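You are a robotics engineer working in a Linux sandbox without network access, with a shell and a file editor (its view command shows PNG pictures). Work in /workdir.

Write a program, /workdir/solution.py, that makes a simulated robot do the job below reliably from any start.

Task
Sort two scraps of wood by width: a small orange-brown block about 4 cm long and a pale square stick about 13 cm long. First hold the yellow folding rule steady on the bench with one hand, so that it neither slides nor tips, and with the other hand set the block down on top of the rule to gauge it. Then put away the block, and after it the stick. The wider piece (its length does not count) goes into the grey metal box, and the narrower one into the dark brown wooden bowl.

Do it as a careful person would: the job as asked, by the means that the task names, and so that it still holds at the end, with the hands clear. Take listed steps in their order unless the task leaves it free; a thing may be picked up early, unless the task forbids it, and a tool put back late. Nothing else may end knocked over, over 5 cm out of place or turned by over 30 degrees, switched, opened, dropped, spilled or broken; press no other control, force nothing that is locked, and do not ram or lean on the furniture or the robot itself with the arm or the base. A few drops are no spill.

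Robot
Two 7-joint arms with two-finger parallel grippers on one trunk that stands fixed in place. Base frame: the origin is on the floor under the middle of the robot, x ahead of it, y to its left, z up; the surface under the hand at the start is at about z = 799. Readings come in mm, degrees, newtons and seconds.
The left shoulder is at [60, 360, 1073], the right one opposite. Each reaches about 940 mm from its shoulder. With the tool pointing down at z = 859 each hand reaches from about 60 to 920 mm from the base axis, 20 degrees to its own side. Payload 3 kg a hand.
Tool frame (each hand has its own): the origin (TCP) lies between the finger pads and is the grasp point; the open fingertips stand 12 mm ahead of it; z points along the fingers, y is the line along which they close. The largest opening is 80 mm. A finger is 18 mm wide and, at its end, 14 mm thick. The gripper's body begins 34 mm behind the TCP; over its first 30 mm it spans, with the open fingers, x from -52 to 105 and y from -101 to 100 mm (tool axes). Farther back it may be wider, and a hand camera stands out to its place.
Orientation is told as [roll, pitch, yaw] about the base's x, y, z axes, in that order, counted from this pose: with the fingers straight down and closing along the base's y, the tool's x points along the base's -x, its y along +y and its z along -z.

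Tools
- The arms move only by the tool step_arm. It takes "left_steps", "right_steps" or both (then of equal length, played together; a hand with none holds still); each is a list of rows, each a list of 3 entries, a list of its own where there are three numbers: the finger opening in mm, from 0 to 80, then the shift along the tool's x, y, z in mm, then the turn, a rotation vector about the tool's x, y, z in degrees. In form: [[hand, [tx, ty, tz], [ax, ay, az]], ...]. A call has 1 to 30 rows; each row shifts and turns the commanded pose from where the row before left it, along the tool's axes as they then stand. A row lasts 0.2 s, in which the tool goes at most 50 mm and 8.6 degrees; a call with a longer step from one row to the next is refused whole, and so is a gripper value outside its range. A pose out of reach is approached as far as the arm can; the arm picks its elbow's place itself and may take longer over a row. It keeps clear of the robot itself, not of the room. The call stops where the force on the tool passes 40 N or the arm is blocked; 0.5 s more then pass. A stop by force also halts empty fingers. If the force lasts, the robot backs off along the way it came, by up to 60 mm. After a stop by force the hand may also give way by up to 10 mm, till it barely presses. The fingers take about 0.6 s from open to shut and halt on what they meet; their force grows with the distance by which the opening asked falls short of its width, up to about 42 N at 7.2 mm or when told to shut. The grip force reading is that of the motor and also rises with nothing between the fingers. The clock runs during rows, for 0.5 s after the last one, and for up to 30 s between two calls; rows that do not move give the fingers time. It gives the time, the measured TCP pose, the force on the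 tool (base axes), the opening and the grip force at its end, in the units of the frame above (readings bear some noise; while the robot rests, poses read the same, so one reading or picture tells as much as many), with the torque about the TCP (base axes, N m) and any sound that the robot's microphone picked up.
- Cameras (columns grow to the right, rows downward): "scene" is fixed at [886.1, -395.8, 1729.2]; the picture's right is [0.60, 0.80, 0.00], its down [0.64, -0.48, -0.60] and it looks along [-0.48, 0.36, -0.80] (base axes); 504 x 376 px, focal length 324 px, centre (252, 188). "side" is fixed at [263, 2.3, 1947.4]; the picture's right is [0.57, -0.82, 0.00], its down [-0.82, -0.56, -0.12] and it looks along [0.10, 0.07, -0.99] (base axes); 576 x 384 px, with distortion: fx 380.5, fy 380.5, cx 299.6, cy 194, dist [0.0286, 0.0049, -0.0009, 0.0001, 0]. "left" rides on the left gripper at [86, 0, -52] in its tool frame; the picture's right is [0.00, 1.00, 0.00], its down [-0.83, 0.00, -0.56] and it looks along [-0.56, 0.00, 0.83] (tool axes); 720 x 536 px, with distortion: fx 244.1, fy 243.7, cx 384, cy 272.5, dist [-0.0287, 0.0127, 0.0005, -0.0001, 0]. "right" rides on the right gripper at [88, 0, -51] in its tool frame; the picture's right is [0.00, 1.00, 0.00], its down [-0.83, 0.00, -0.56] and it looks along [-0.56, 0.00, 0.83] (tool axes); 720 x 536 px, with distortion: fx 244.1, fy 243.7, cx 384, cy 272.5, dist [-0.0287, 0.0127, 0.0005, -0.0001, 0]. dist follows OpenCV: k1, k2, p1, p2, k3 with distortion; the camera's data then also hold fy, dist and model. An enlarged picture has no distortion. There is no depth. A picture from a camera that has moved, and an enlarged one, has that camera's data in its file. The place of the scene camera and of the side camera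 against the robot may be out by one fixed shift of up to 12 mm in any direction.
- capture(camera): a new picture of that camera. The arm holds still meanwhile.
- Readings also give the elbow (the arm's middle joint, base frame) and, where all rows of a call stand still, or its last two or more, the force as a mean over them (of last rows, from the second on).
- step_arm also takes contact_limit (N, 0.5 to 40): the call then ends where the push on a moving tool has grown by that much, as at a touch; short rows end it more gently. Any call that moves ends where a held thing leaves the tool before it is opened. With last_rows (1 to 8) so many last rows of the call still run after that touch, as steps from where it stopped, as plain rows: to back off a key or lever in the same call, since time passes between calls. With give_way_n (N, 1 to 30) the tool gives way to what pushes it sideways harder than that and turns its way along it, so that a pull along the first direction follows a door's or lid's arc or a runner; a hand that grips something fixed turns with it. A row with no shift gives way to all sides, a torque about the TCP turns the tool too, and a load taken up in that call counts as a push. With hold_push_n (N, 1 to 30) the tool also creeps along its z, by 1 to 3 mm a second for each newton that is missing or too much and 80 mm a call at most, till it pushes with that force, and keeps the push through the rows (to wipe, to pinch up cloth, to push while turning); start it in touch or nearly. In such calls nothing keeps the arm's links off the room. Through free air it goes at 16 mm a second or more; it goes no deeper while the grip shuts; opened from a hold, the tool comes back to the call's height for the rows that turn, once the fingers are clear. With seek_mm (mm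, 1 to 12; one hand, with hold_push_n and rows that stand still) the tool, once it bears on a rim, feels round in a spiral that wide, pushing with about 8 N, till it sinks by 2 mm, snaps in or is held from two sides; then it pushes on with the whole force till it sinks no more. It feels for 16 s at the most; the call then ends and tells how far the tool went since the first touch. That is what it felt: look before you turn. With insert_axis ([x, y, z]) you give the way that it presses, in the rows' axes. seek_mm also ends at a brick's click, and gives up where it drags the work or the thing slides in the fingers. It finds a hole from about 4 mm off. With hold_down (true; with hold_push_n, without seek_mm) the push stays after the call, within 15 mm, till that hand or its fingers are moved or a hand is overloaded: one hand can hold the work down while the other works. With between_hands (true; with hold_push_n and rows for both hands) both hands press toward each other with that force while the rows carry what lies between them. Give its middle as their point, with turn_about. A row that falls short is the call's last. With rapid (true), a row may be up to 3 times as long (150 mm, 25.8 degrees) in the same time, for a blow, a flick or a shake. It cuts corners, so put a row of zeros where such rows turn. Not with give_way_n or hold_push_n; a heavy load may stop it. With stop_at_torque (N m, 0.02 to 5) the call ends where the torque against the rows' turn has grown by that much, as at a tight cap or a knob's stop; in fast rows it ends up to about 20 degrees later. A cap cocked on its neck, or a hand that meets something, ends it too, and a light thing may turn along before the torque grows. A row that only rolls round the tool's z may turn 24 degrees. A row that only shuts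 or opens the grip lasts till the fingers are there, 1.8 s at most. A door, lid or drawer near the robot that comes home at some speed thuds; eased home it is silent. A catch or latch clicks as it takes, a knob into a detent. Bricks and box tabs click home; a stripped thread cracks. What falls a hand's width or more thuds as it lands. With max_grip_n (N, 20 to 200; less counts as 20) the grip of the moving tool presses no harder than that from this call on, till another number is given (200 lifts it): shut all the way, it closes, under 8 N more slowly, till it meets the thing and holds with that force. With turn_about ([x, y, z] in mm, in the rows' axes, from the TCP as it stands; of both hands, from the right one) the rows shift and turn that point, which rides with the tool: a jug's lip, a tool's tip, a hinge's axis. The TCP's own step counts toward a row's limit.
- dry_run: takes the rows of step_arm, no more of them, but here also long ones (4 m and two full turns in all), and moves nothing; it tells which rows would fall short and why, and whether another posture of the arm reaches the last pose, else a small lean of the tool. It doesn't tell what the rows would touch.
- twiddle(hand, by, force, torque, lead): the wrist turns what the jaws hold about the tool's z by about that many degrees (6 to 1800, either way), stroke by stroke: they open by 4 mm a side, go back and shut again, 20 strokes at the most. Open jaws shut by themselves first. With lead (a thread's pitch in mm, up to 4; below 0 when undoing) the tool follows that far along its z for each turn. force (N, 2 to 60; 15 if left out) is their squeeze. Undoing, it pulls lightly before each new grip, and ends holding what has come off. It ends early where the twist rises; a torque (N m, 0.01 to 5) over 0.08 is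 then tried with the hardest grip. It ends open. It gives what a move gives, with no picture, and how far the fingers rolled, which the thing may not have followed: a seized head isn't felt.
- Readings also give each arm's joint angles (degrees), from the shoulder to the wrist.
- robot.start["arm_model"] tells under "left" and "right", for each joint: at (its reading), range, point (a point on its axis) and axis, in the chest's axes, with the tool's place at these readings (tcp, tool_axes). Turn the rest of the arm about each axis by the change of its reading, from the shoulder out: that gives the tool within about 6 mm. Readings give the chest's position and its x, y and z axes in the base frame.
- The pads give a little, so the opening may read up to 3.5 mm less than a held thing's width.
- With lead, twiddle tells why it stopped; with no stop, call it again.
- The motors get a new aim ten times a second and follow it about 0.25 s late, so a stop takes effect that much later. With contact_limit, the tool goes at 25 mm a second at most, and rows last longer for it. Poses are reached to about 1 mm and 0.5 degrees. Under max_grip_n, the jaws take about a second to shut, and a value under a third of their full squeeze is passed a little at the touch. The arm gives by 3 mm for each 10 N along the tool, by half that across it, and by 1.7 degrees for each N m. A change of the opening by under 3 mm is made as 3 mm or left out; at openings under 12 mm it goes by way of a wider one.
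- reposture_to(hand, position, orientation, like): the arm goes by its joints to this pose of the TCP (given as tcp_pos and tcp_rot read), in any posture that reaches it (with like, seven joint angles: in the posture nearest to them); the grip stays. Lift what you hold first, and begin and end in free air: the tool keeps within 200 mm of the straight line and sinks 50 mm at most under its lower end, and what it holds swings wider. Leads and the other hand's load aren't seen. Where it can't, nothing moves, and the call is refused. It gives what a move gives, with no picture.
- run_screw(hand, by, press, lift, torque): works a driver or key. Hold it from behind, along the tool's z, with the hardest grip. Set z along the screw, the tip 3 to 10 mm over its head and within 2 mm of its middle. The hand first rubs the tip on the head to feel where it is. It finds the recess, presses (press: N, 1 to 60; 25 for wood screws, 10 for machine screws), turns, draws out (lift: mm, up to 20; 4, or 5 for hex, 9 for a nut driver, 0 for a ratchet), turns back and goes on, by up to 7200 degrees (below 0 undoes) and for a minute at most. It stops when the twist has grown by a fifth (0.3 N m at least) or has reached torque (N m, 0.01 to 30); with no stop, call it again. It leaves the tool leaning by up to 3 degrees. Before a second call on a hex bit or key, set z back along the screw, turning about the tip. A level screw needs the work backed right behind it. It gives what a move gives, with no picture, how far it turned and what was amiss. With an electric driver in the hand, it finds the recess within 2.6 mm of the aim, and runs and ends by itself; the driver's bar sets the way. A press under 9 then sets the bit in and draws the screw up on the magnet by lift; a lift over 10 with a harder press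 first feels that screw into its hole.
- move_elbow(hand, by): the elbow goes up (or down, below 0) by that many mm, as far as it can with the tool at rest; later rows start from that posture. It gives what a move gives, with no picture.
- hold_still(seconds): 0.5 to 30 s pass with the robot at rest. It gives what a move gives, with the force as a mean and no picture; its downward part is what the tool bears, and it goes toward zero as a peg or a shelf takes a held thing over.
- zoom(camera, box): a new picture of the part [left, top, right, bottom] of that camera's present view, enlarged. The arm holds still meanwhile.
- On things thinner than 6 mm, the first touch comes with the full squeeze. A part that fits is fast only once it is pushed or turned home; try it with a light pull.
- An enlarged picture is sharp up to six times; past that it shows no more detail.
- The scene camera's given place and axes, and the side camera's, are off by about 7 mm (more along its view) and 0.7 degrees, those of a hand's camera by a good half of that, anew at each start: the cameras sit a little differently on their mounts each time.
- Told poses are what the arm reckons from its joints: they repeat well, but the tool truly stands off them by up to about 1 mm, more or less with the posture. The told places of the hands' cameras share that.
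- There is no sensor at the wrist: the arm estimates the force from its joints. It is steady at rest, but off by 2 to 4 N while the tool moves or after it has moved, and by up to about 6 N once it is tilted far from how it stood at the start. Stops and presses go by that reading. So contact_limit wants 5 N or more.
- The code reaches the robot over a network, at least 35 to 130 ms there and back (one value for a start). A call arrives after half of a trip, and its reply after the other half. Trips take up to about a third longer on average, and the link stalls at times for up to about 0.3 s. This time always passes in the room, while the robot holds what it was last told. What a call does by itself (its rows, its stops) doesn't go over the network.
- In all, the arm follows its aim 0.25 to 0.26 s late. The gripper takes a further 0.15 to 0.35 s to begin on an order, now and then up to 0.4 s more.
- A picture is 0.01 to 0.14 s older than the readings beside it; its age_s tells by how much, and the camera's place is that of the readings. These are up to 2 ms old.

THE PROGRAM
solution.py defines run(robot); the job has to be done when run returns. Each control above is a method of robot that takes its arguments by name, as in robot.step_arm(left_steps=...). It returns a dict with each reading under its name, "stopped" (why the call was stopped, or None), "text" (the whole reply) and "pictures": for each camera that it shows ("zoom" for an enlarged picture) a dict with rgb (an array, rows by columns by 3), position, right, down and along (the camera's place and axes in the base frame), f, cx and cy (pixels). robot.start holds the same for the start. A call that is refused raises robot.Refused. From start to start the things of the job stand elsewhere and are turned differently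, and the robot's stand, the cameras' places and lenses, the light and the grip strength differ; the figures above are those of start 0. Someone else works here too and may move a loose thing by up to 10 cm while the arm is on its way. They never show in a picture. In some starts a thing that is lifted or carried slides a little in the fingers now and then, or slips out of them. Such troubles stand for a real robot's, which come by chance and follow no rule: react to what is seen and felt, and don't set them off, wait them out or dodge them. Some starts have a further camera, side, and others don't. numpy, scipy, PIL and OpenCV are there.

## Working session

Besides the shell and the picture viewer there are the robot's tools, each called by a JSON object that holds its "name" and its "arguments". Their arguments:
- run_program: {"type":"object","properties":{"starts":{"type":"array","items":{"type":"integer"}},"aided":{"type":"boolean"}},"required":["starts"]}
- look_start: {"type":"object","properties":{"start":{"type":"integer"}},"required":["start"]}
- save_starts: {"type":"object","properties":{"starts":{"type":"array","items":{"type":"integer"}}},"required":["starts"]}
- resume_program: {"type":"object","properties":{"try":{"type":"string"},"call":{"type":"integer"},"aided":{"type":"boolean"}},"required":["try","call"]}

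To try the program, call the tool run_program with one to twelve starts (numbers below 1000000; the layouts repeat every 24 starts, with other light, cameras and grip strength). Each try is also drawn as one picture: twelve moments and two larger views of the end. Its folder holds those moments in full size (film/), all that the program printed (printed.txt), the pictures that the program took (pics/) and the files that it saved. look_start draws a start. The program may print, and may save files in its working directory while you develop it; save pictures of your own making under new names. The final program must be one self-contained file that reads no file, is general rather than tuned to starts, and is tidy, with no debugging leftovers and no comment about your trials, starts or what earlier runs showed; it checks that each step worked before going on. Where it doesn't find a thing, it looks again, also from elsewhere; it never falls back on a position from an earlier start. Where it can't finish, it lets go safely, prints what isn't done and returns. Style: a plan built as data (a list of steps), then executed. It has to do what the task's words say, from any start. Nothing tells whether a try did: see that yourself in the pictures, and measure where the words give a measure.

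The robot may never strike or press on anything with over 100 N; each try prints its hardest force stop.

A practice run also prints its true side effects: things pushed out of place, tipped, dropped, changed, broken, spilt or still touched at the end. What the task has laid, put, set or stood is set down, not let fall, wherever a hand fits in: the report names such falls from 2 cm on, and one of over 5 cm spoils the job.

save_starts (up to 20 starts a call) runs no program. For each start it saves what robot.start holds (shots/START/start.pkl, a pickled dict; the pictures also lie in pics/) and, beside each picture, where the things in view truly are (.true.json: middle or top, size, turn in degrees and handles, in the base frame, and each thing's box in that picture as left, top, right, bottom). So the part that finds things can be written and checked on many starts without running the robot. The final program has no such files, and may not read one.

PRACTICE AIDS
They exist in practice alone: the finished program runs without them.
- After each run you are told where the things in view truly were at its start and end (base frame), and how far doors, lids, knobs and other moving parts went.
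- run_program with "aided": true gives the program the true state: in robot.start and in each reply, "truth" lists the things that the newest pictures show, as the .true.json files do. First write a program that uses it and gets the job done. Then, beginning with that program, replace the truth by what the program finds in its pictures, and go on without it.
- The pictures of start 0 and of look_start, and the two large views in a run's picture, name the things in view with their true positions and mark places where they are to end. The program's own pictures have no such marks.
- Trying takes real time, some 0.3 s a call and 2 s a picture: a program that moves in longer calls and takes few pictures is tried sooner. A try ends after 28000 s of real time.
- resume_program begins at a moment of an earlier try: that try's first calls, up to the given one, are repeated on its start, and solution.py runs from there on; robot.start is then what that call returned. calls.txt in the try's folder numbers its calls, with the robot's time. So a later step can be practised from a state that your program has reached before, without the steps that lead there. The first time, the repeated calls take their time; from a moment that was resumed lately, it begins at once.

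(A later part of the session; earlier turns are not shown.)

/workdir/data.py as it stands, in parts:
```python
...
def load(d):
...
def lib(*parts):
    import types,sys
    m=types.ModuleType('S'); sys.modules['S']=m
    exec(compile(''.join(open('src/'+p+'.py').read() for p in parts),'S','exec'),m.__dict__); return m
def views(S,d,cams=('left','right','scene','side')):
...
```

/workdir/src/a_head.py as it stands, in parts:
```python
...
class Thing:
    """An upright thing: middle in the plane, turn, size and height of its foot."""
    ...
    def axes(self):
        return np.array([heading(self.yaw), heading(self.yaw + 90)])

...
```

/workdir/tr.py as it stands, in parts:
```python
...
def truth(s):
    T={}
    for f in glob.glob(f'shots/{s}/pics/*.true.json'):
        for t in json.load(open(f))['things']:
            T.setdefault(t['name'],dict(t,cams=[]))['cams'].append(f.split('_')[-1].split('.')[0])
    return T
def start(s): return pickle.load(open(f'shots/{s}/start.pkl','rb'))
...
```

```bash
cd /workdir && cat data.py t6.py t7.py t8.py mrun.py mont.py tr.py inhand.py; ls runs; ls runs/004_start1 runs/004_start1/pics
```

```text
import pickle,glob,json,os,cv2,numpy as np
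def load(d):
    L={e['n']:e for e in pickle.load(open(d+'/log.pkl','rb'))}
    caps=[e for e in L.values() if e['call'] in('capture','zoom')]
    out=[]
    fs=sorted(glob.glob(d+'/pics/*.png'))
    k=0
    for f in fs:
        b=os.path.basename(f)[:-4]; n=int(b.split('_')[0]); cam=b.split('_')[1]
        if n==0: e=L[0]
        else: e=caps[k]; k+=1; cam=e['kw']['camera']
        p=json.load(open(f[:-4]+'.json'))
        p={a:(np.array(v,float) if isinstance(v,list) else v) for a,v in p.items()}
        p['rgb']=cv2.imread(f)[...,::-1].copy()
        r=dict(name=b,cam=cam,pic=p,truth=e['truth'],state=e['state'],n=e['n'],call=e['call'])
        if cam in('left','right'):
            r['pose']=np.array(list(e['state'][cam+'_tcp_pos'])+list(e['state'][cam+'_tcp_rot'])); r['width']=e['state'][cam+'_width']
        out.append(r)
    return out
def lib(*parts):
    import types,sys
    m=types.ModuleType('S'); sys.modules['S']=m
    exec(compile(''.join(open('src/'+p+'.py').read() for p in parts),'S','exec'),m.__dict__); return m
def views(S,d,cams=('left','right','scene','side')):
    D=load(d); f=d+'/cal.pkl'
    for r in D:
        r['view']=S.View(r['pic'],r['pose'],r['width']) if 'pose' in r else S.View(r['pic'])
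    if not os.path.exists('cal'): os.mkdir('cal')
    f='cal/'+os.path.basename(d)+'.pkl'
    if os.path.exists(f): cal=pickle.load(open(f,'rb'))
    else:
        cal={h:S.calibrate([r['view'] for r in D if r['cam']==h][:3]) for h in('left','right')}; pickle.dump(cal,open(f,'wb'))
    for r in D:
        if 'pose' in r: r['view'].remount(cal[r['cam']][0])
    return [r for r in D if r['cam'] in cams],(cal['left'][1]+cal['right'][1])/2
from data import *
import time,sys
from multiprocessing import Pool
S=lib('a_head','c_view','d_find')
cv2.setNumThreads(1)
def job(d):
  out=[]
  D,b=views(S,d,('left','right'))
  for k,r in enumerate(D):
    v=r['view']
    for n,size in S.SIZES.items():
        t=r['truth'][n]; c=np.array(t['centre'][:2])
        onb=abs(t['foot_top_z'][0]-b)<2.5
        if k>=6 and (not onb or np.linalg.norm(c-r['pose'][:2])>130): continue
        area=S.WORK_AREA if k<6 else [(x-130,x+130) for x in c]
        t0=time.time()
        P=S.propose(v,n,size,b,area); sc=list(S.DBG); t1=time.time()-t0
        T=S.Thing(n,c,t['yaw'],size,b); o=S.Outline(v,T); vis=v.sees(o.pixels[None])[0]@o.weights/o.weights.sum()
        C=[]
        for p,s in zip(P,sc):
            f,seen,sup=S.fit_edges(v,S.align(v,p)); cm=S.colour_match(v,f)
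            C.append(dict(s=s,seen=seen,sup=sup,ci=cm[0],co=cm[1],err=T.axes@(f.xy-c),dyaw=0 if n=='bowl' else S.wrapped(f.yaw-t['yaw'],180),xy=f.xy,size=f.size,ds=np.subtract(f.size,size)[:2],yaw=f.yaw,dist=np.linalg.norm(v.position-[*f.xy,b])))
        out.append(dict(d=d,pic=r['name'],k=k,n=n,vis=vis,C=C,t=t1,t2=time.time()-t0-t1,dist=np.linalg.norm(v.position-t['centre']),h=r['pose'][2]-b))
  return out
if __name__=='__main__':
  with Pool(2) as p: R=sum(p.map(job,sorted(sum((glob.glob(a) for a in sys.argv[1:]),[]))),[])
  pickle.dump(R,open('det.pkl','wb'))
import pickle,numpy as np
np.set_printoptions(precision=2,suppress=True,linewidth=200)
R=pickle.load(open('det.pkl','rb'))
for n in('rule','block','stick','box','bowl'):
  for tag,sel in(('survey',lambda r:r['k']<6),('close',lambda r:r['k']>=6 and r['h']>45)):
    rs=[r for r in R if r['n']==n and sel(r)]
    good=lambda c:np.linalg.norm(c['err'])<8 and abs(c['dyaw'])<10
    G=[c for r in rs for c in r['C'] if good(c) and c['seen']>.6]; B=[c for r in rs for c in r['C'] if np.linalg.norm(c['err'])>25 and c['seen']>.6]
    V=[r for r in rs if r['vis']>.7]
    print(n,tag,'vis',len(V),'hit',sum(any(map(good,r['C'])) for r in V),'first',sum(any(map(good,r['C'][:1])) for r in V),'t %.2f %.2f'%(np.mean([r['t'] for r in rs]),np.mean([r['t2'] for r in rs])),'err rms',np.sqrt(np.mean([np.r_[c['err'],c['dyaw']]**2 for c in G],0)),'max',np.max([np.abs(np.r_[c['err'],c['dyaw']]) for c in G],0))
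    print('   good',*[f"{k} {np.percentile([c[k] for c in G],[0,5,50] if k!='co' else [50,95,100])}" for k in('s','sup','ci','co')])
    print('   size',np.percentile([c['ds'] for c in G],[0,50,100],axis=0).T.ravel())
    if B: print('   bad ',*[f"{k} {np.percentile([c[k] for c in B],[50,95,100] if k!='co' else [0,5,50])}" for k in('s','sup','ci','co')])
from data import *
from mont import mont
import sys,functools
S=lib('a_head','c_view','d_find')
V=functools.lru_cache(3)(lambda d:views(S,d,('left','right')))
def draw(v,things,label,size=300):
    px=np.vstack([v.project(S.corners_of(t)) for t in things]); px=np.clip(px,0,[720,536]); c=(px.min(0)+px.max(0))/2; h=max(np.ptp(px,axis=0).max()*.6+8,30)
    k=size/(2*h); M=np.array([[k,0,-k*(c[0]-h)],[0,k,-k*(c[1]-h)]])
    im=cv2.warpAffine(v.picture['rgb'],M,(size,size),flags=cv2.INTER_CUBIC)
    for t,col in zip(things,((255,0,255),(0,255,255))):
        p=v.project(S.corners_of(t))@M[:,:2].T+M[:,2]
        for a,b in S.visible_edges(v,t)[:,:2]:
            for q in np.linspace(p[a],p[b],int(np.linalg.norm(p[a]-p[b])/4)+2):
                if 0<=q.min() and q.max()<size-1: im[int(q[1]+.5),int(q[0]+.5)]=col
    for i,l in enumerate(label.split('\n')): cv2.putText(im,l,(2,12+13*i),0,.42,(0,0,255),1)
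    return im
if __name__=='__main__':
  R=pickle.load(open('det.pkl','rb'))
  good=lambda c:np.linalg.norm(c['err'])<8 and abs(c['dyaw'])<10
  sel=[(r,c) for r in R for i,c in enumerate(r['C']) if eval(sys.argv[1])]
  print(len(sel)); ims=[]
  for r,c in sel[::max(1,len(sel)//18)][:18]:
    D,b=V(r['d']); v=[x for x in D if x['name']==r['pic']][0]['view']
    ims.append(draw(v,[S.Thing(r['n'],c['xy'],c['yaw'],c['size'],b)],f"{r['d'][5:]} {r['pic']} {r['n']}\n"+' '.join(f"{k}{c[k]:.2f}" for k in('s','seen','sup','ci','co'))+f"\n{c['err'].round(1)} {c['dyaw']:.1f}"))
  mont(ims,6,'v/m.png')
import sys,glob,cv2,os
from mont import mont
d=sys.argv[1]; cols=int(sys.argv[2]); sc=float(sys.argv[3]); sel=sys.argv[4:]
fs=sorted(f for f in glob.glob(d+'/pics/*.png') if not os.path.basename(f).startswith('000'))
if sel: fs=[f for f in sorted(glob.glob(d+'/pics/*.png')) if str(int(os.path.basename(f).split('_')[0])) in sel]
ims=[]
for f in fs:
    im=cv2.imread(f)[...,::-1].copy(); cv2.putText(im,os.path.basename(f)[:-4],(5,im.shape[0]-10),0,1.2,(255,0,255),3); ims.append(im)
mont(ims,cols,'v/m.png',sc)
import sys, cv2, numpy as np
from tr import *
def mont(ims, cols, out, scale=1):
    h=max(i.shape[0] for i in ims); w=max(i.shape[1] for i in ims)
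    rows=(len(ims)+cols-1)//cols
    M=np.zeros((rows*h,cols*w,3),np.uint8)
    for k,i in enumerate(ims):
        M[k//cols*h:k//cols*h+i.shape[0],k%cols*w:k%cols*w+i.shape[1]]=i
    if scale!=1: M=cv2.resize(M,None,fx=scale,fy=scale,interpolation=cv2.INTER_AREA)
    cv2.imwrite(out,M[...,::-1])
if __name__=='__main__':
    ims=[]
    for s in map(int,sys.argv[3:]):
        d=start(s)
        for c in sys.argv[1].split(','):
            im=d['pictures'][c]['rgb'].copy()
            cv2.putText(im,f'{s} {c}',(5,25),0,0.8,(255,0,255),2)
            ims.append(im)
    mont(ims,int(sys.argv[2]),'v/m.png')
import pickle, json, glob, sys
def truth(s):
    T={}
    for f in glob.glob(f'shots/{s}/pics/*.true.json'):
        for t in json.load(open(f))['things']:
            T.setdefault(t['name'],dict(t,cams=[]))['cams'].append(f.split('_')[-1].split('.')[0])
    return T
def start(s): return pickle.load(open(f'shots/{s}/start.pkl','rb'))
if __name__=='__main__':
  for s in map(int,sys.argv[1:]):
    d=start(s);T=truth(s)
    print(s,'L',d['left_tcp_pos'],d['left_tcp_rot'],'R',d['right_tcp_pos'],d['right_tcp_rot'],'chest',d['chest position'],{c:(p['rgb'].shape[:2],p['f']) for c,p in d['pictures'].items()})
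    for n in sorted(T):
        t=T[n]
        if 'size' in t: print('    %-16s'%n,t['centre'],t['size'],t['yaw'],t['tilt'],t['foot_top_z'],t['cams'])
import pickle,sys,numpy as np
from scipy.spatial.transform import Rotation as Rot
R0=np.diag([-1.,1,-1])
for d in sys.argv[1:]:
    L=pickle.load(open(d+'/log.pkl','rb')); last={}
    for e in L:
        st=e['state']
        for h in('left','right'):
            for n in('block','stick'):
                if n not in e['truth']: continue
                t=e['truth'][n]; R=Rot.from_euler('xyz',st[h+'_tcp_rot'],degrees=True).as_matrix()@R0
                o=R.T@(np.array(t['centre'])-st[h+'_tcp_pos'])
                if st[h+'_finger_force']>10 and 10<st[h+'_width']<50 and np.linalg.norm(o)<50:
                    if (h,n) in last and np.linalg.norm(o-last[h,n])>2: print(d,e['n'],st['clock'],n,'slid',last[h,n].round(1),o.round(1),t['tilt'],st[h+'_finger_force'],st[h+'_width'])
                    last[h,n]=o
                else: last.pop((h,n),None)
002_start0
003_start0
004_start1
004_start10
004_start11
004_start13
004_start2
004_start3
004_start4
004_start5
004_start6
004_start7
004_start8
004_start9
runs/004_start1:
calls.txt
film
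film.png
log.pkl
pics
printed.txt
solution.py

runs/004_start1/pics:
000_left.json
000_left.png
000_right.json
000_right.png
000_scene.json
000_scene.png
000_side.json
000_side.png
002_left.json
002_left.png
003_right.json
003_right.png
005_left.json
005_left.png
006_right.json
006_right.png
010_left.json
010_left.png
015_left.json
015_left.png
019_left.json
019_left.png
021_left.json
021_left.png
026_right.json
026_right.png
032_right.json
032_right.png
037_right.json
037_right.png
044_left.json
044_left.png
052_left.json
052_left.png
053_right.json
053_right.png
054_scene.json
054_scene.png
066_left.json
066_left.png
070_left.json
070_left.png
075_left.json
075_left.png
077_left.json
077_left.png
081_right.json
081_right.png
085_right.json
085_right.png
089_right.json
089_right.png
091_right.json
091_right.png
094_right.json
094_right.png
098_right.json
098_right.png
102_right.json
102_right.png
105_right.json
105_right.png
```

View /workdir/runs/004_start1/film.png

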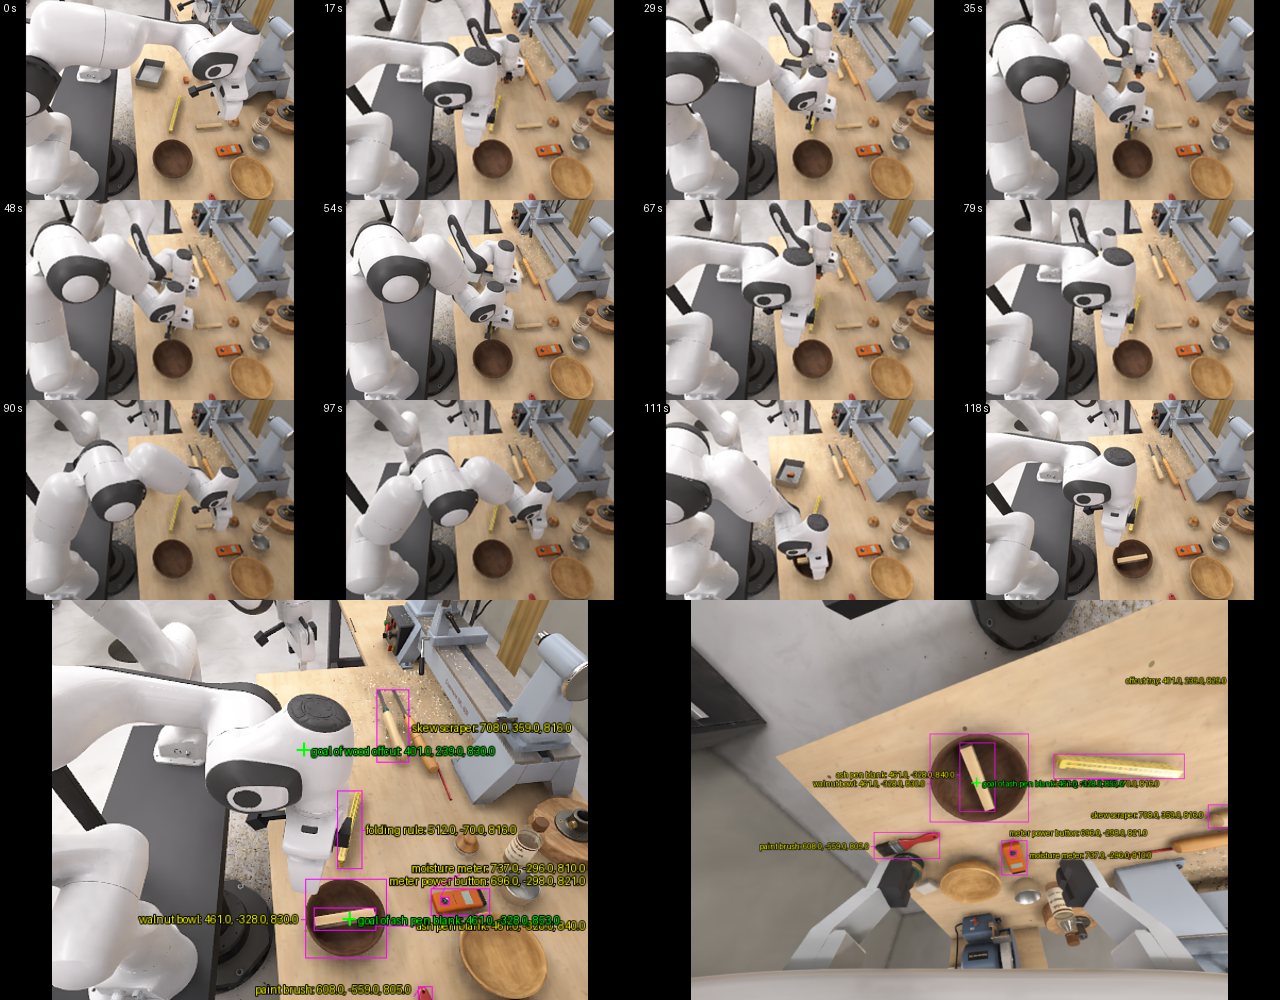

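```bash
cd /workdir && export OMP_NUM_THREADS=1 && python mrun.py runs/004_start1 5 0.5 && cat runs/004_start1/printed.txt | cut -c1-220 | head -60
```

```text
grasp block 1.0 [616. 179. 820.   0.   0. -90.]
touch False [ 0.3 -0.2  0.3  0.1  0.  -0.2]
width 27.5
stance 0 28.9 [ 480. -160.  831.    0.    0.   70.] [ 540.    5.  854.    0.    0. -110.] 175 71 True
touch False [ 0.4 -0.3  1.2 -0.1 -0.3  0.2]
width 16.8 0.8
push 4.1 [-0.8 -0.5 -0.7 -0.2  0.2  0.2]
   [stop] call 40 stopped in row 10 (left hand): touch
touch False True [-0.4  0.1  0.   0.4 -0.1  0.2] 0.8
[-0.4  0.1  0.   0.4 -0.1  0.2] 0.7
on rule Thing(name='block', xy=array([540.,   5.]), yaw=70.0, size=(42.0, 28.0, 24.0), foot=833.0) Thing(name='rule', xy=array([512., -70.]), yaw=-110.0, size=(235.0, 17.0, 34.0), foot=799.0)
width 27.2
   [stop] call 57 stopped in row 10 (left hand): touch
touch True [-0.3  0.2  3.9  0.1  0.   0.2] 1.4 body over rim 4.5
Thing(name='block', xy=array([401., 239.]), yaw=161.0, size=(42.0, 28.0, 24.0), foot=803.0)
Thing(name='block', xy=array([401., 239.]), yaw=161.0, size=(42.0, 28.0, 24.0), foot=803.0)
grasp stick 0.2 [ 671. -161.  816.    0.    0.    0.]
touch False [ 0.4  0.5  0.4  0.2 -0.3  0.2]
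width 19.5
   [stop] call 80 stopped in row 22 (right hand): touch
touch True [ 0.5 -0.5 31.2  0.1 -0.3  0.1] 0.7 body over rim 20.200000000000045
Thing(name='stick', xy=array([ 461., -328.]), yaw=5.0, size=(130.0, 20.0, 20.0), foot=830.0)
Thing(name='stick', xy=array([ 461., -328.]), yaw=5.0, size=(130.0, 20.0, 20.0), foot=830.0)
END                                                                                                                                                                                                                         
```

View /workdir/v/m.png

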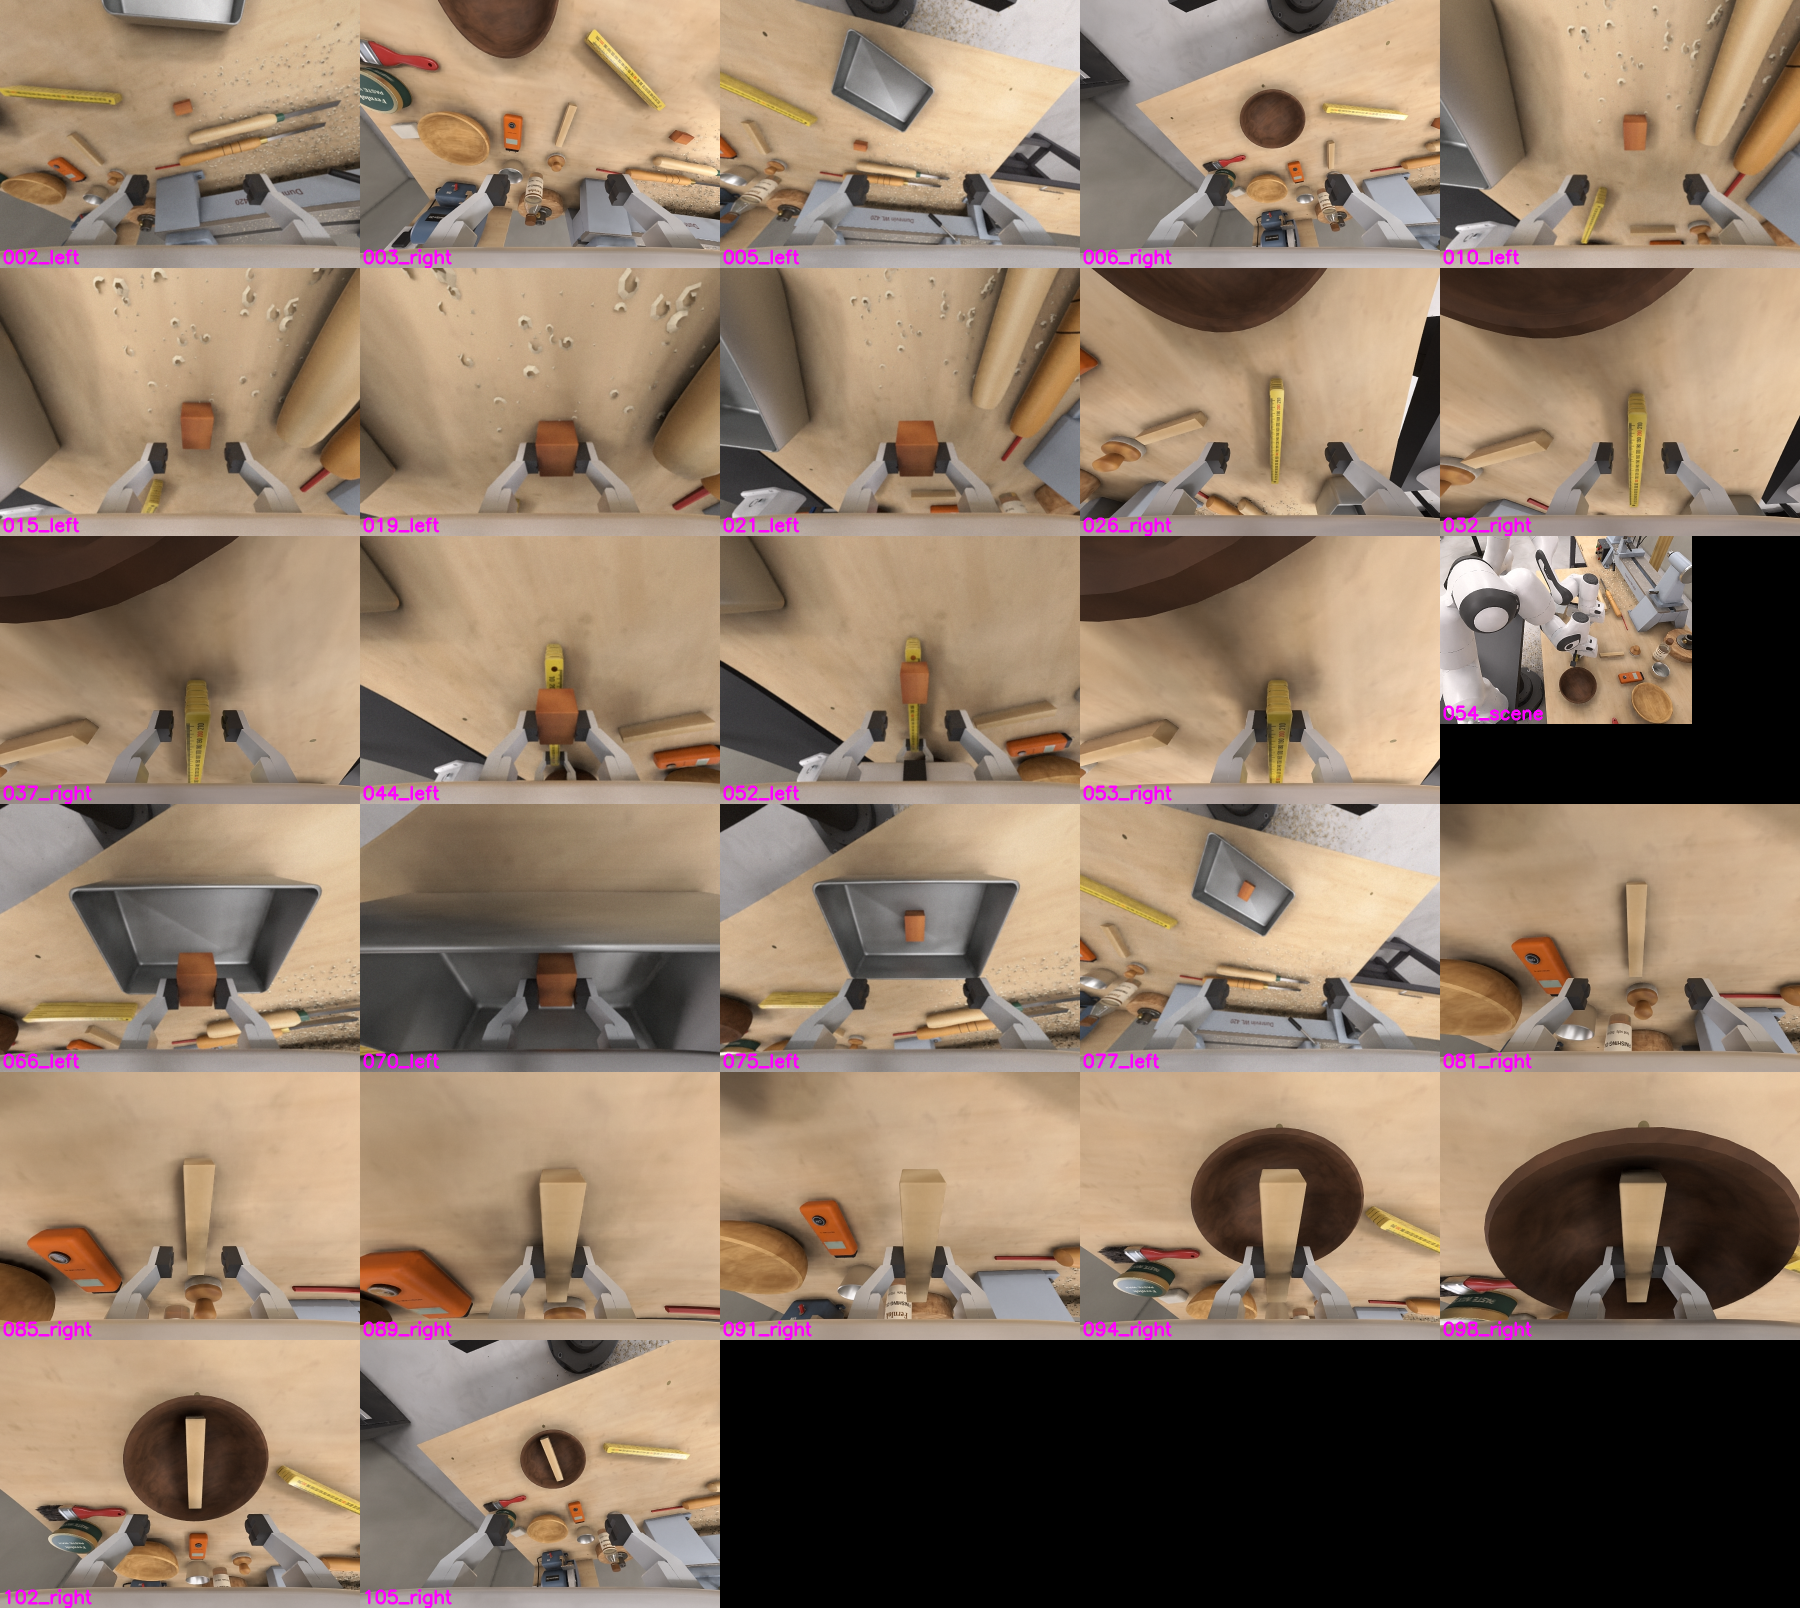

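```bash
cd /workdir && export OMP_NUM_THREADS=1 OPENBLAS_NUM_THREADS=1 && python inhand.py runs/003_start0 runs/004_start* | cut -c1-150; grep -h "^stance" runs/004*/printed.txt | cut -c1-130; python - <<'E'
import pickle,numpy as np,glob
np.set_printoptions(precision=2,suppress=True,linewidth=200)
for f in sorted(glob.glob('cal/*.pkl')):
    c=pickle.load(open(f,'rb')); print(f,[c[h][2] for h in c],end='; ')
print()
R=pickle.load(open('det.pkl','rb'))
for n in('rule','block','stick','box','bowl'):
    rs=[r for r in R if r['n']==n and r['h']>45]
    G=[c for r in rs for c in r['C'] if np.linalg.norm(c['err'])<8 and abs(c['dyaw'])<10 and c['seen']>.6 and c['dist']<560]
    B=[c for r in rs for c in r['C'] if np.linalg.norm(c['err'])>25 and c['seen']>.6 and c['dist']<560]
    F=lambda c:[c['s'],c['sup'],c['ci'],c['co'],abs(c['ds'][0]),abs(c['ds'][1]),c['sup']+.5*(c['ci']-c['co'])-.02*np.abs(c['ds']).sum()]
    print(n,len(G),len(B))
    print(np.percentile([F(c) for c in G],[0,5,50,95,100],axis=0))
    for c in sorted(B,key=lambda c:-F(c)[-1])[:5]: print('   bad',np.array(F(c)),c['xy'].round(),round(c['dist']),round(c['seen'],2),c['err'].round())
E
```

```text
runs/003_start0 77 114.4 stick slid [-0.4 -0.3  7.8] [ 0.4  0.6 12.5] 0 42.1 19.0
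runs/004_start3 16 17.1 block slid [ 0.1 -0.   9.6] [-1.   0.2 13.7] 0 43.1 26.9
runs/004_start9 17 17.8 block slid [-0.1  0.1  8.8] [-0.3 -0.3 11.1] 0 37.8 27.4
runs/004_start9 46 56.4 block slid [-0.1  0.7 13.6] [-0.1  0.1 18.2] 0 38.2 26.8
runs/004_start9 51 71.8 block slid [-0.2  0.1 18.1] [ 0. -0. 21.] 0 37.7 26.8
stance 0 28.9 [ 480. -160.  831.    0.    0.   70.] [ 540.    5.  854.    0.    0. -110.] 175 71 True
stance 0 4.6 [368.  52. 815.   0. -15.  46.] [ 489.  178.  846.    0.    0. -134.] 206 82 True
stance 0 28.8 [ 363. -233.  823.    0.    0.   57.] [ 458.  -86.  846.    0.    0. -123.] 175 71 True
stance 0 28.6 [ 397. -136.  833.    0.    0.  107.] [346.  31. 862.   0.   0. -73.] 175 71 True
stance 0 3.7 [ 479. -282.  829.    0.  -15.   83.] [ 501. -108.  860.    0.    0.  -97.] 206 82 True
stance 0 4.4 [557.  56. 825.   0. -15. 147.] [410. 151. 857.   0.   0. -33.] 207 82 True
stance 0 3.7 [373. -63. 826.   0. -15.  60.] [ 461.   89.  857.    0.    0. -120.] 206 82 True
stance 0 6.2 [ 518. -189.  833.    0.  -15.  140.] [384. -77. 870.   0.   0. -40.] 196 82 True
stance 0 3.5 [400. -55. 823.   0. -15.  71.] [ 457.  110.  854.    0.    0. -109.] 206 82 True
stance 0 10.7 [553. -84. 831.   0.  30. -19.] [388. -27. 861.   0.   0. -19.] 196 49 True
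stance 0 3.4 [355.  99. 821.   0. -15.  91.] [352. 273. 852.   0.   0. -89.] 206 82 True
stance 0 3.9 [ 467. -218.  826.    0.  -15.  113.] [399. -57. 857.   0.   0. -67.] 206 82 True
cal/003_start0.pkl [797, 728]; cal/004_start1.pkl [376, 540]; cal/004_start10.pkl [322, 686]; cal/004_start11.pkl [640, 537]; cal/004_start13.pkl [586, 784]; cal/004_start2.pkl [703, 778]; cal/004_start3.pkl [681, 647]; cal/004_start4.pkl [429, 760]; cal/004_start5.pkl [669, 807]; cal/004_start6.pkl [530, 750]; cal/004_start7.pkl [365, 247]; cal/004_start8.pkl [452, 977]; cal/004_start9.pkl [811, 349]; 
rule 111 103
[[0.41 0.46 0.15 0.04 0.   0.   0.56]
 [0.7  0.62 0.21 0.04 0.   0.22 0.7 ]
 [1.26 0.94 0.85 0.05 1.2  1.57 1.26]
 [1.65 1.   0.95 0.06 3.93 2.42 1.4 ]
 [1.74 1.   0.98 0.06 6.02 3.57 1.43]]
   bad [1.14 0.85 0.8  0.05 0.   1.99 1.18] [493. -63.] 149 0.62 [-32.  -1.]
   bad [1.14 0.85 0.79 0.06 0.   1.97 1.17] [506. -67.] 148 0.62 [-45.  -1.]
   bad [1.11 0.84 0.71 0.13 2.74 1.65 1.04] [358.  -9.] 265 1.0 [38.  0.]
   bad [1.25 0.67 0.87 0.06 0.17 3.54 1.  ] [ 494. -157.] 449 0.82 [31.  1.]
   bad [0.87 0.69 0.68 0.07 0.   0.89 0.98] [ 481. -282.] 309 0.62 [-95.  -1.]
block 86 30
[[1.12 0.71 0.83 0.01 0.03 0.01 1.18]
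 [1.3  0.81 0.91 0.01 0.31 0.08 1.21]
 [1.56 0.95 0.97 0.01 1.01 0.75 1.4 ]
 [1.7  1.   0.99 0.01 1.87 1.87 1.47]
 [1.73 1.   1.   0.01 2.86 2.69 1.48]]
   bad [0.92 0.85 0.34 0.07 0.97 3.83 0.89] [ 718. -446.] 543 1.0 [-166. -660.]
   bad [0.84 0.85 0.34 0.07 0.96 3.87 0.89] [ 718. -446.] 543 1.0 [-166. -660.]
   bad [0.89 0.86 0.29 0.05 0.71 3.32 0.89] [ 711. -453.] 542 1.0 [  80. -551.]
   bad [0.66 0.78 0.22 0.04 0.02 0.49 0.86] [ 863. -321.] 469 0.88 [ 38. 571.]
   bad [0.85 0.81 0.14 0.05 0.28 3.58 0.78] [ 779. -352.] 538 1.0 [-228. -362.]
stick 70 136
[[1.06 0.71 0.64 0.11 0.03 0.   0.95]
 [1.23 0.8  0.78 0.12 0.11 0.02 1.07]
 [1.39 0.97 0.91 0.25 0.58 0.22 1.25]
 [1.52 1.   0.94 0.47 1.65 0.68 1.36]
 [1.54 1.   0.97 0.65 2.43 1.25 1.39]]
   bad [1.04 0.89 0.91 0.14 0.59 7.59 1.11] [744. 303.] 526 1.0 [ 362. -300.]
   bad [0.98 0.79 0.94 0.14 0.   8.54 1.02] [811. 186.] 467 1.0 [-510.   41.]
   bad [0.89 0.77 0.94 0.2  0.52 7.36 0.98] [750. 185.] 558 1.0 [359. 196.]
   bad [0.91 0.72 0.89 0.11 0.01 8.08 0.95] [738. 179.] 467 1.0 [-89. 363.]
   bad [0.88 0.69 0.75 0.16 1.62 1.9  0.92] [750. 196.] 387 1.0 [366. 206.]
box 52 112
[[0.82 0.72 0.53 0.02 0.02 0.02 0.8 ]
 [1.1  0.79 0.68 0.02 0.56 0.16 0.92]
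 [1.56 0.95 0.92 0.14 3.46 2.75 1.18]
 [1.8  1.   0.99 0.46 5.43 4.12 1.35]
 [1.82 1.   0.99 0.56 8.66 5.36 1.38]]
   bad [1.02 0.65 0.97 0.24 0.   0.01 1.01] [ 234. -514.] 432 0.61 [-250.  915.]
   bad [0.99 0.58 0.98 0.18 0.   0.   0.98] [459. 614.] 433 0.64 [-32. -30.]
   bad [1.02 0.62 0.97 0.25 0.22 0.   0.98] [ 238. -516.] 419 0.61 [-911.  449.]
   bad [1.04 0.69 0.76 0.14 0.02 1.52 0.97] [604. 721.] 464 0.76 [  86. -370.]
   bad [1.07 0.61 0.98 0.27 0.   0.   0.96] [ 250. -501.] 406 0.64 [749.  99.]
bowl 59 20
[[1.03 0.59 0.51 0.01 0.   0.02 0.8 ]
 [1.21 0.94 0.56 0.02 0.05 0.12 1.17]
 [1.71 1.   0.72 0.03 0.66 0.68 1.32]
 [1.86 1.   0.89 0.05 3.26 3.08 1.39]
 [1.88 1.   0.92 0.06 3.69 3.46 1.41]]
   bad [0.51 0.28 0.48 0.26 1.37 2.11 0.32] [ 443. -563.] 227 0.9 [ 65. -42.]
   bad [0.42 0.27 0.22 0.13 0.44 0.01 0.31] [ 521. -552.] 207 0.71 [ 97. -12.]
   bad [0.38 0.26 0.26 0.13 0.71 0.75 0.29] [ 521. -552.] 207 0.72 [ 98. -11.]
   bad [0.45 0.22 0.34 0.23 0.76 0.13 0.26] [ 556. -545.] 236 0.89 [-96.   1.]
   bad [0.37 0.23 0.24 0.09 1.86 1.42 0.24] [ 516. -544.] 202 0.74 [-91.  41.]
```

```bash
cd /workdir && export OMP_NUM_THREADS=1 OPENBLAS_NUM_THREADS=1 && python - <<'E'
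from data import *
from tr import *
np.set_printoptions(precision=2,suppress=True,linewidth=200)
S=lib('a_head','c_view','d_find')
for d in ('runs/004_start1','runs/004_start7'):
  D,b=views(S,d,('right',))
  for r in D:
    v=r['view']; raw=np.log(cv2.GaussianBlur(v.picture['rgb'].astype(np.float32),(0,0),.8)+6)[100,100]
    print(r['name'],np.array([(raw[0]+raw[1])/2,raw[0]-raw[1],raw[1]-raw[2]])-v.tones[100,100],end=' ')
  print()
for s in range(20):
    T=truth(s); d=start(s); out=[]
    for p in('wood offcut','ash pen blank'):
        if p not in T: continue
        c=np.array(T[p]['centre'][:2])
        near=[]
        for n,t in T.items():
            if 'size' in t and n!=p and t['foot_top_z'][1]-T[p]['foot_top_z'][0]>44:
                th=S.Thing(n,np.array(t['centre'][:2]),t['yaw'],t['size'],-999)
                g=np.linalg.norm(np.maximum(np.abs(th.axes@(c-th.xy))-np.array(t['size'][:2])/2,0))
                if g<125: near.append(f"{n}:{g:.0f}/h{t['foot_top_z'][1]-T[p]['foot_top_z'][0]:.0f}")
        out.append(f"{p[-5:]} {c} y{T[p]['yaw']:.0f} {near}")
    print(s,np.round(d['left_tcp_pos']),np.round(d['right_tcp_pos']),*out)
E
```

```text
000_right [5.22 0.17 0.21] 003_right [5.28 0.17 0.21] 006_right [5.32 0.16 0.21] 026_right [5.16 0.16 0.21] 032_right [5.15 0.16 0.22] 037_right [5.07 0.16 0.21] 053_right [5.2  0.16 0.21] 081_right [5.18 0.16 0.21] 085_right [5.21 0.16 0.21] 089_right [5.14 0.17 0.22] 091_right [5.23 0.16 0.21] 094_right [5.23 0.17 0.22] 098_right [3.81 0.35 0.27] 102_right [5.22 0.17 0.22] 105_right [5.28 0.16 0.21] 
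000_right [5.06 0.07 0.19] 003_right [5.1  0.08 0.2 ] 006_right [5.04 0.08 0.2 ] 026_right [5.08 0.07 0.19] 032_right [5.06 0.07 0.2 ] 037_right [5.12 0.08 0.2 ] 050_right [5.01 0.08 0.21] 077_right [5.08 0.08 0.2 ] 083_right [5.07 0.08 0.2 ] 086_right [5.06 0.08 0.2 ] 089_right [5.05 0.08 0.2 ] 091_right [5.04 0.08 0.21] 095_right [3.87 0.21 0.23] 099_right [5.15 0.08 0.2 ] 102_right [5.15 0.07 0.19] 
0 [ 540.  386. 1180.] [ 406.  -62. 1101.] ffcut [615. 299.] y-146 [] blank [ 730. -166.] y128 []
1 [ 643.  242. 1162.] [ 609. -256. 1119.] ffcut [616. 179.] y90 [] blank [ 671. -161.] y0 ['felt buffer:104/h48']
2 [ 639.  107. 1103.] [ 459. -234. 1136.] ffcut [732.  23.] y60 [] blank [ 661. -181.] y87 []
3 [ 561.  390. 1122.] [ 624. -136. 1140.] ffcut [652. 180.] y38 [] blank [ 615. -115.] y-14 []
4 [ 558.  242. 1098.] [ 650. -260. 1118.] ffcut [613. 227.] y23 [] blank [ 588. -191.] y38 []
5 [ 658.  196. 1147.] [ 502. -352. 1148.] ffcut [694. 226.] y-159 ['offcut tray:82/h60'] blank [ 631. -293.] y-106 []
6 [ 565.  413. 1074.] [ 591. -200. 1133.] ffcut [603. 508.] y147 [] blank [ 779. -187.] y-86 ['felt buffer:46/h48']
7 [ 564.  114. 1120.] [ 484. -249. 1169.] ffcut [660. -34.] y1 [] blank [ 660. -253.] y-3 ['walnut bowl:111/h62']
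8 [ 432.  276. 1102.] [ 538. -206. 1143.] ffcut [648.  56.] y50 [] blank [ 718. -204.] y-112 ['felt buffer:72/h48']
9 [ 543.  208. 1146.] [ 529. -200. 1112.] ffcut [686. 323.] y8 [] blank [ 697. -245.] y158 []
10 [ 552.  263. 1095.] [ 642. -240. 1134.] ffcut [572. 123.] y33 [] blank [ 689. -148.] y79 ['felt buffer:82/h48']
11 [ 485.   21. 1144.] [ 512. -422. 1135.] ffcut [ 600. -109.] y65 [] blank [ 568. -398.] y-122 ['walnut bowl:67/h62', 'oak bowl:125/h57']
12 [ 634.  274. 1126.] [ 478. -245. 1164.] ffcut [571. -16.] y73 [] blank [ 572. -181.] y-8 []
13 [ 581.  153. 1144.] [ 585. -280. 1117.] ffcut [612.  95.] y2 ['offcut tray:66/h60'] blank [ 672. -189.] y-24 ['felt buffer:117/h48']
14 [ 550.  354. 1141.] [ 671. -142. 1160.] ffcut [547.  89.] y-132 [] blank [ 607. -185.] y-3 []
15 [ 661.  212. 1142.] [ 475. -289. 1090.] ffcut [677.  88.] y164 [] blank [ 631. -395.] y84 ['walnut bowl:54/h62']
16 [ 605.  249. 1137.] [ 562. -238. 1132.] ffcut [585. 257.] y140 ['offcut tray:78/h60'] blank [ 697. -151.] y95 []
17 [ 539.  274. 1154.] [ 539. -246. 1081.] ffcut [622. 114.] y133 [] blank [ 602. -140.] y156 []
18 [ 477.  252. 1157.] [ 551. -190. 1149.] ffcut [576. 304.] y52 ['offcut tray:95/h60'] blank [ 572. -213.] y148 []
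19 [ 546.  171. 1128.] [ 474. -287. 1137.] ffcut [721. -43.] y141 [] blank [ 704. -168.] y-168 []
```

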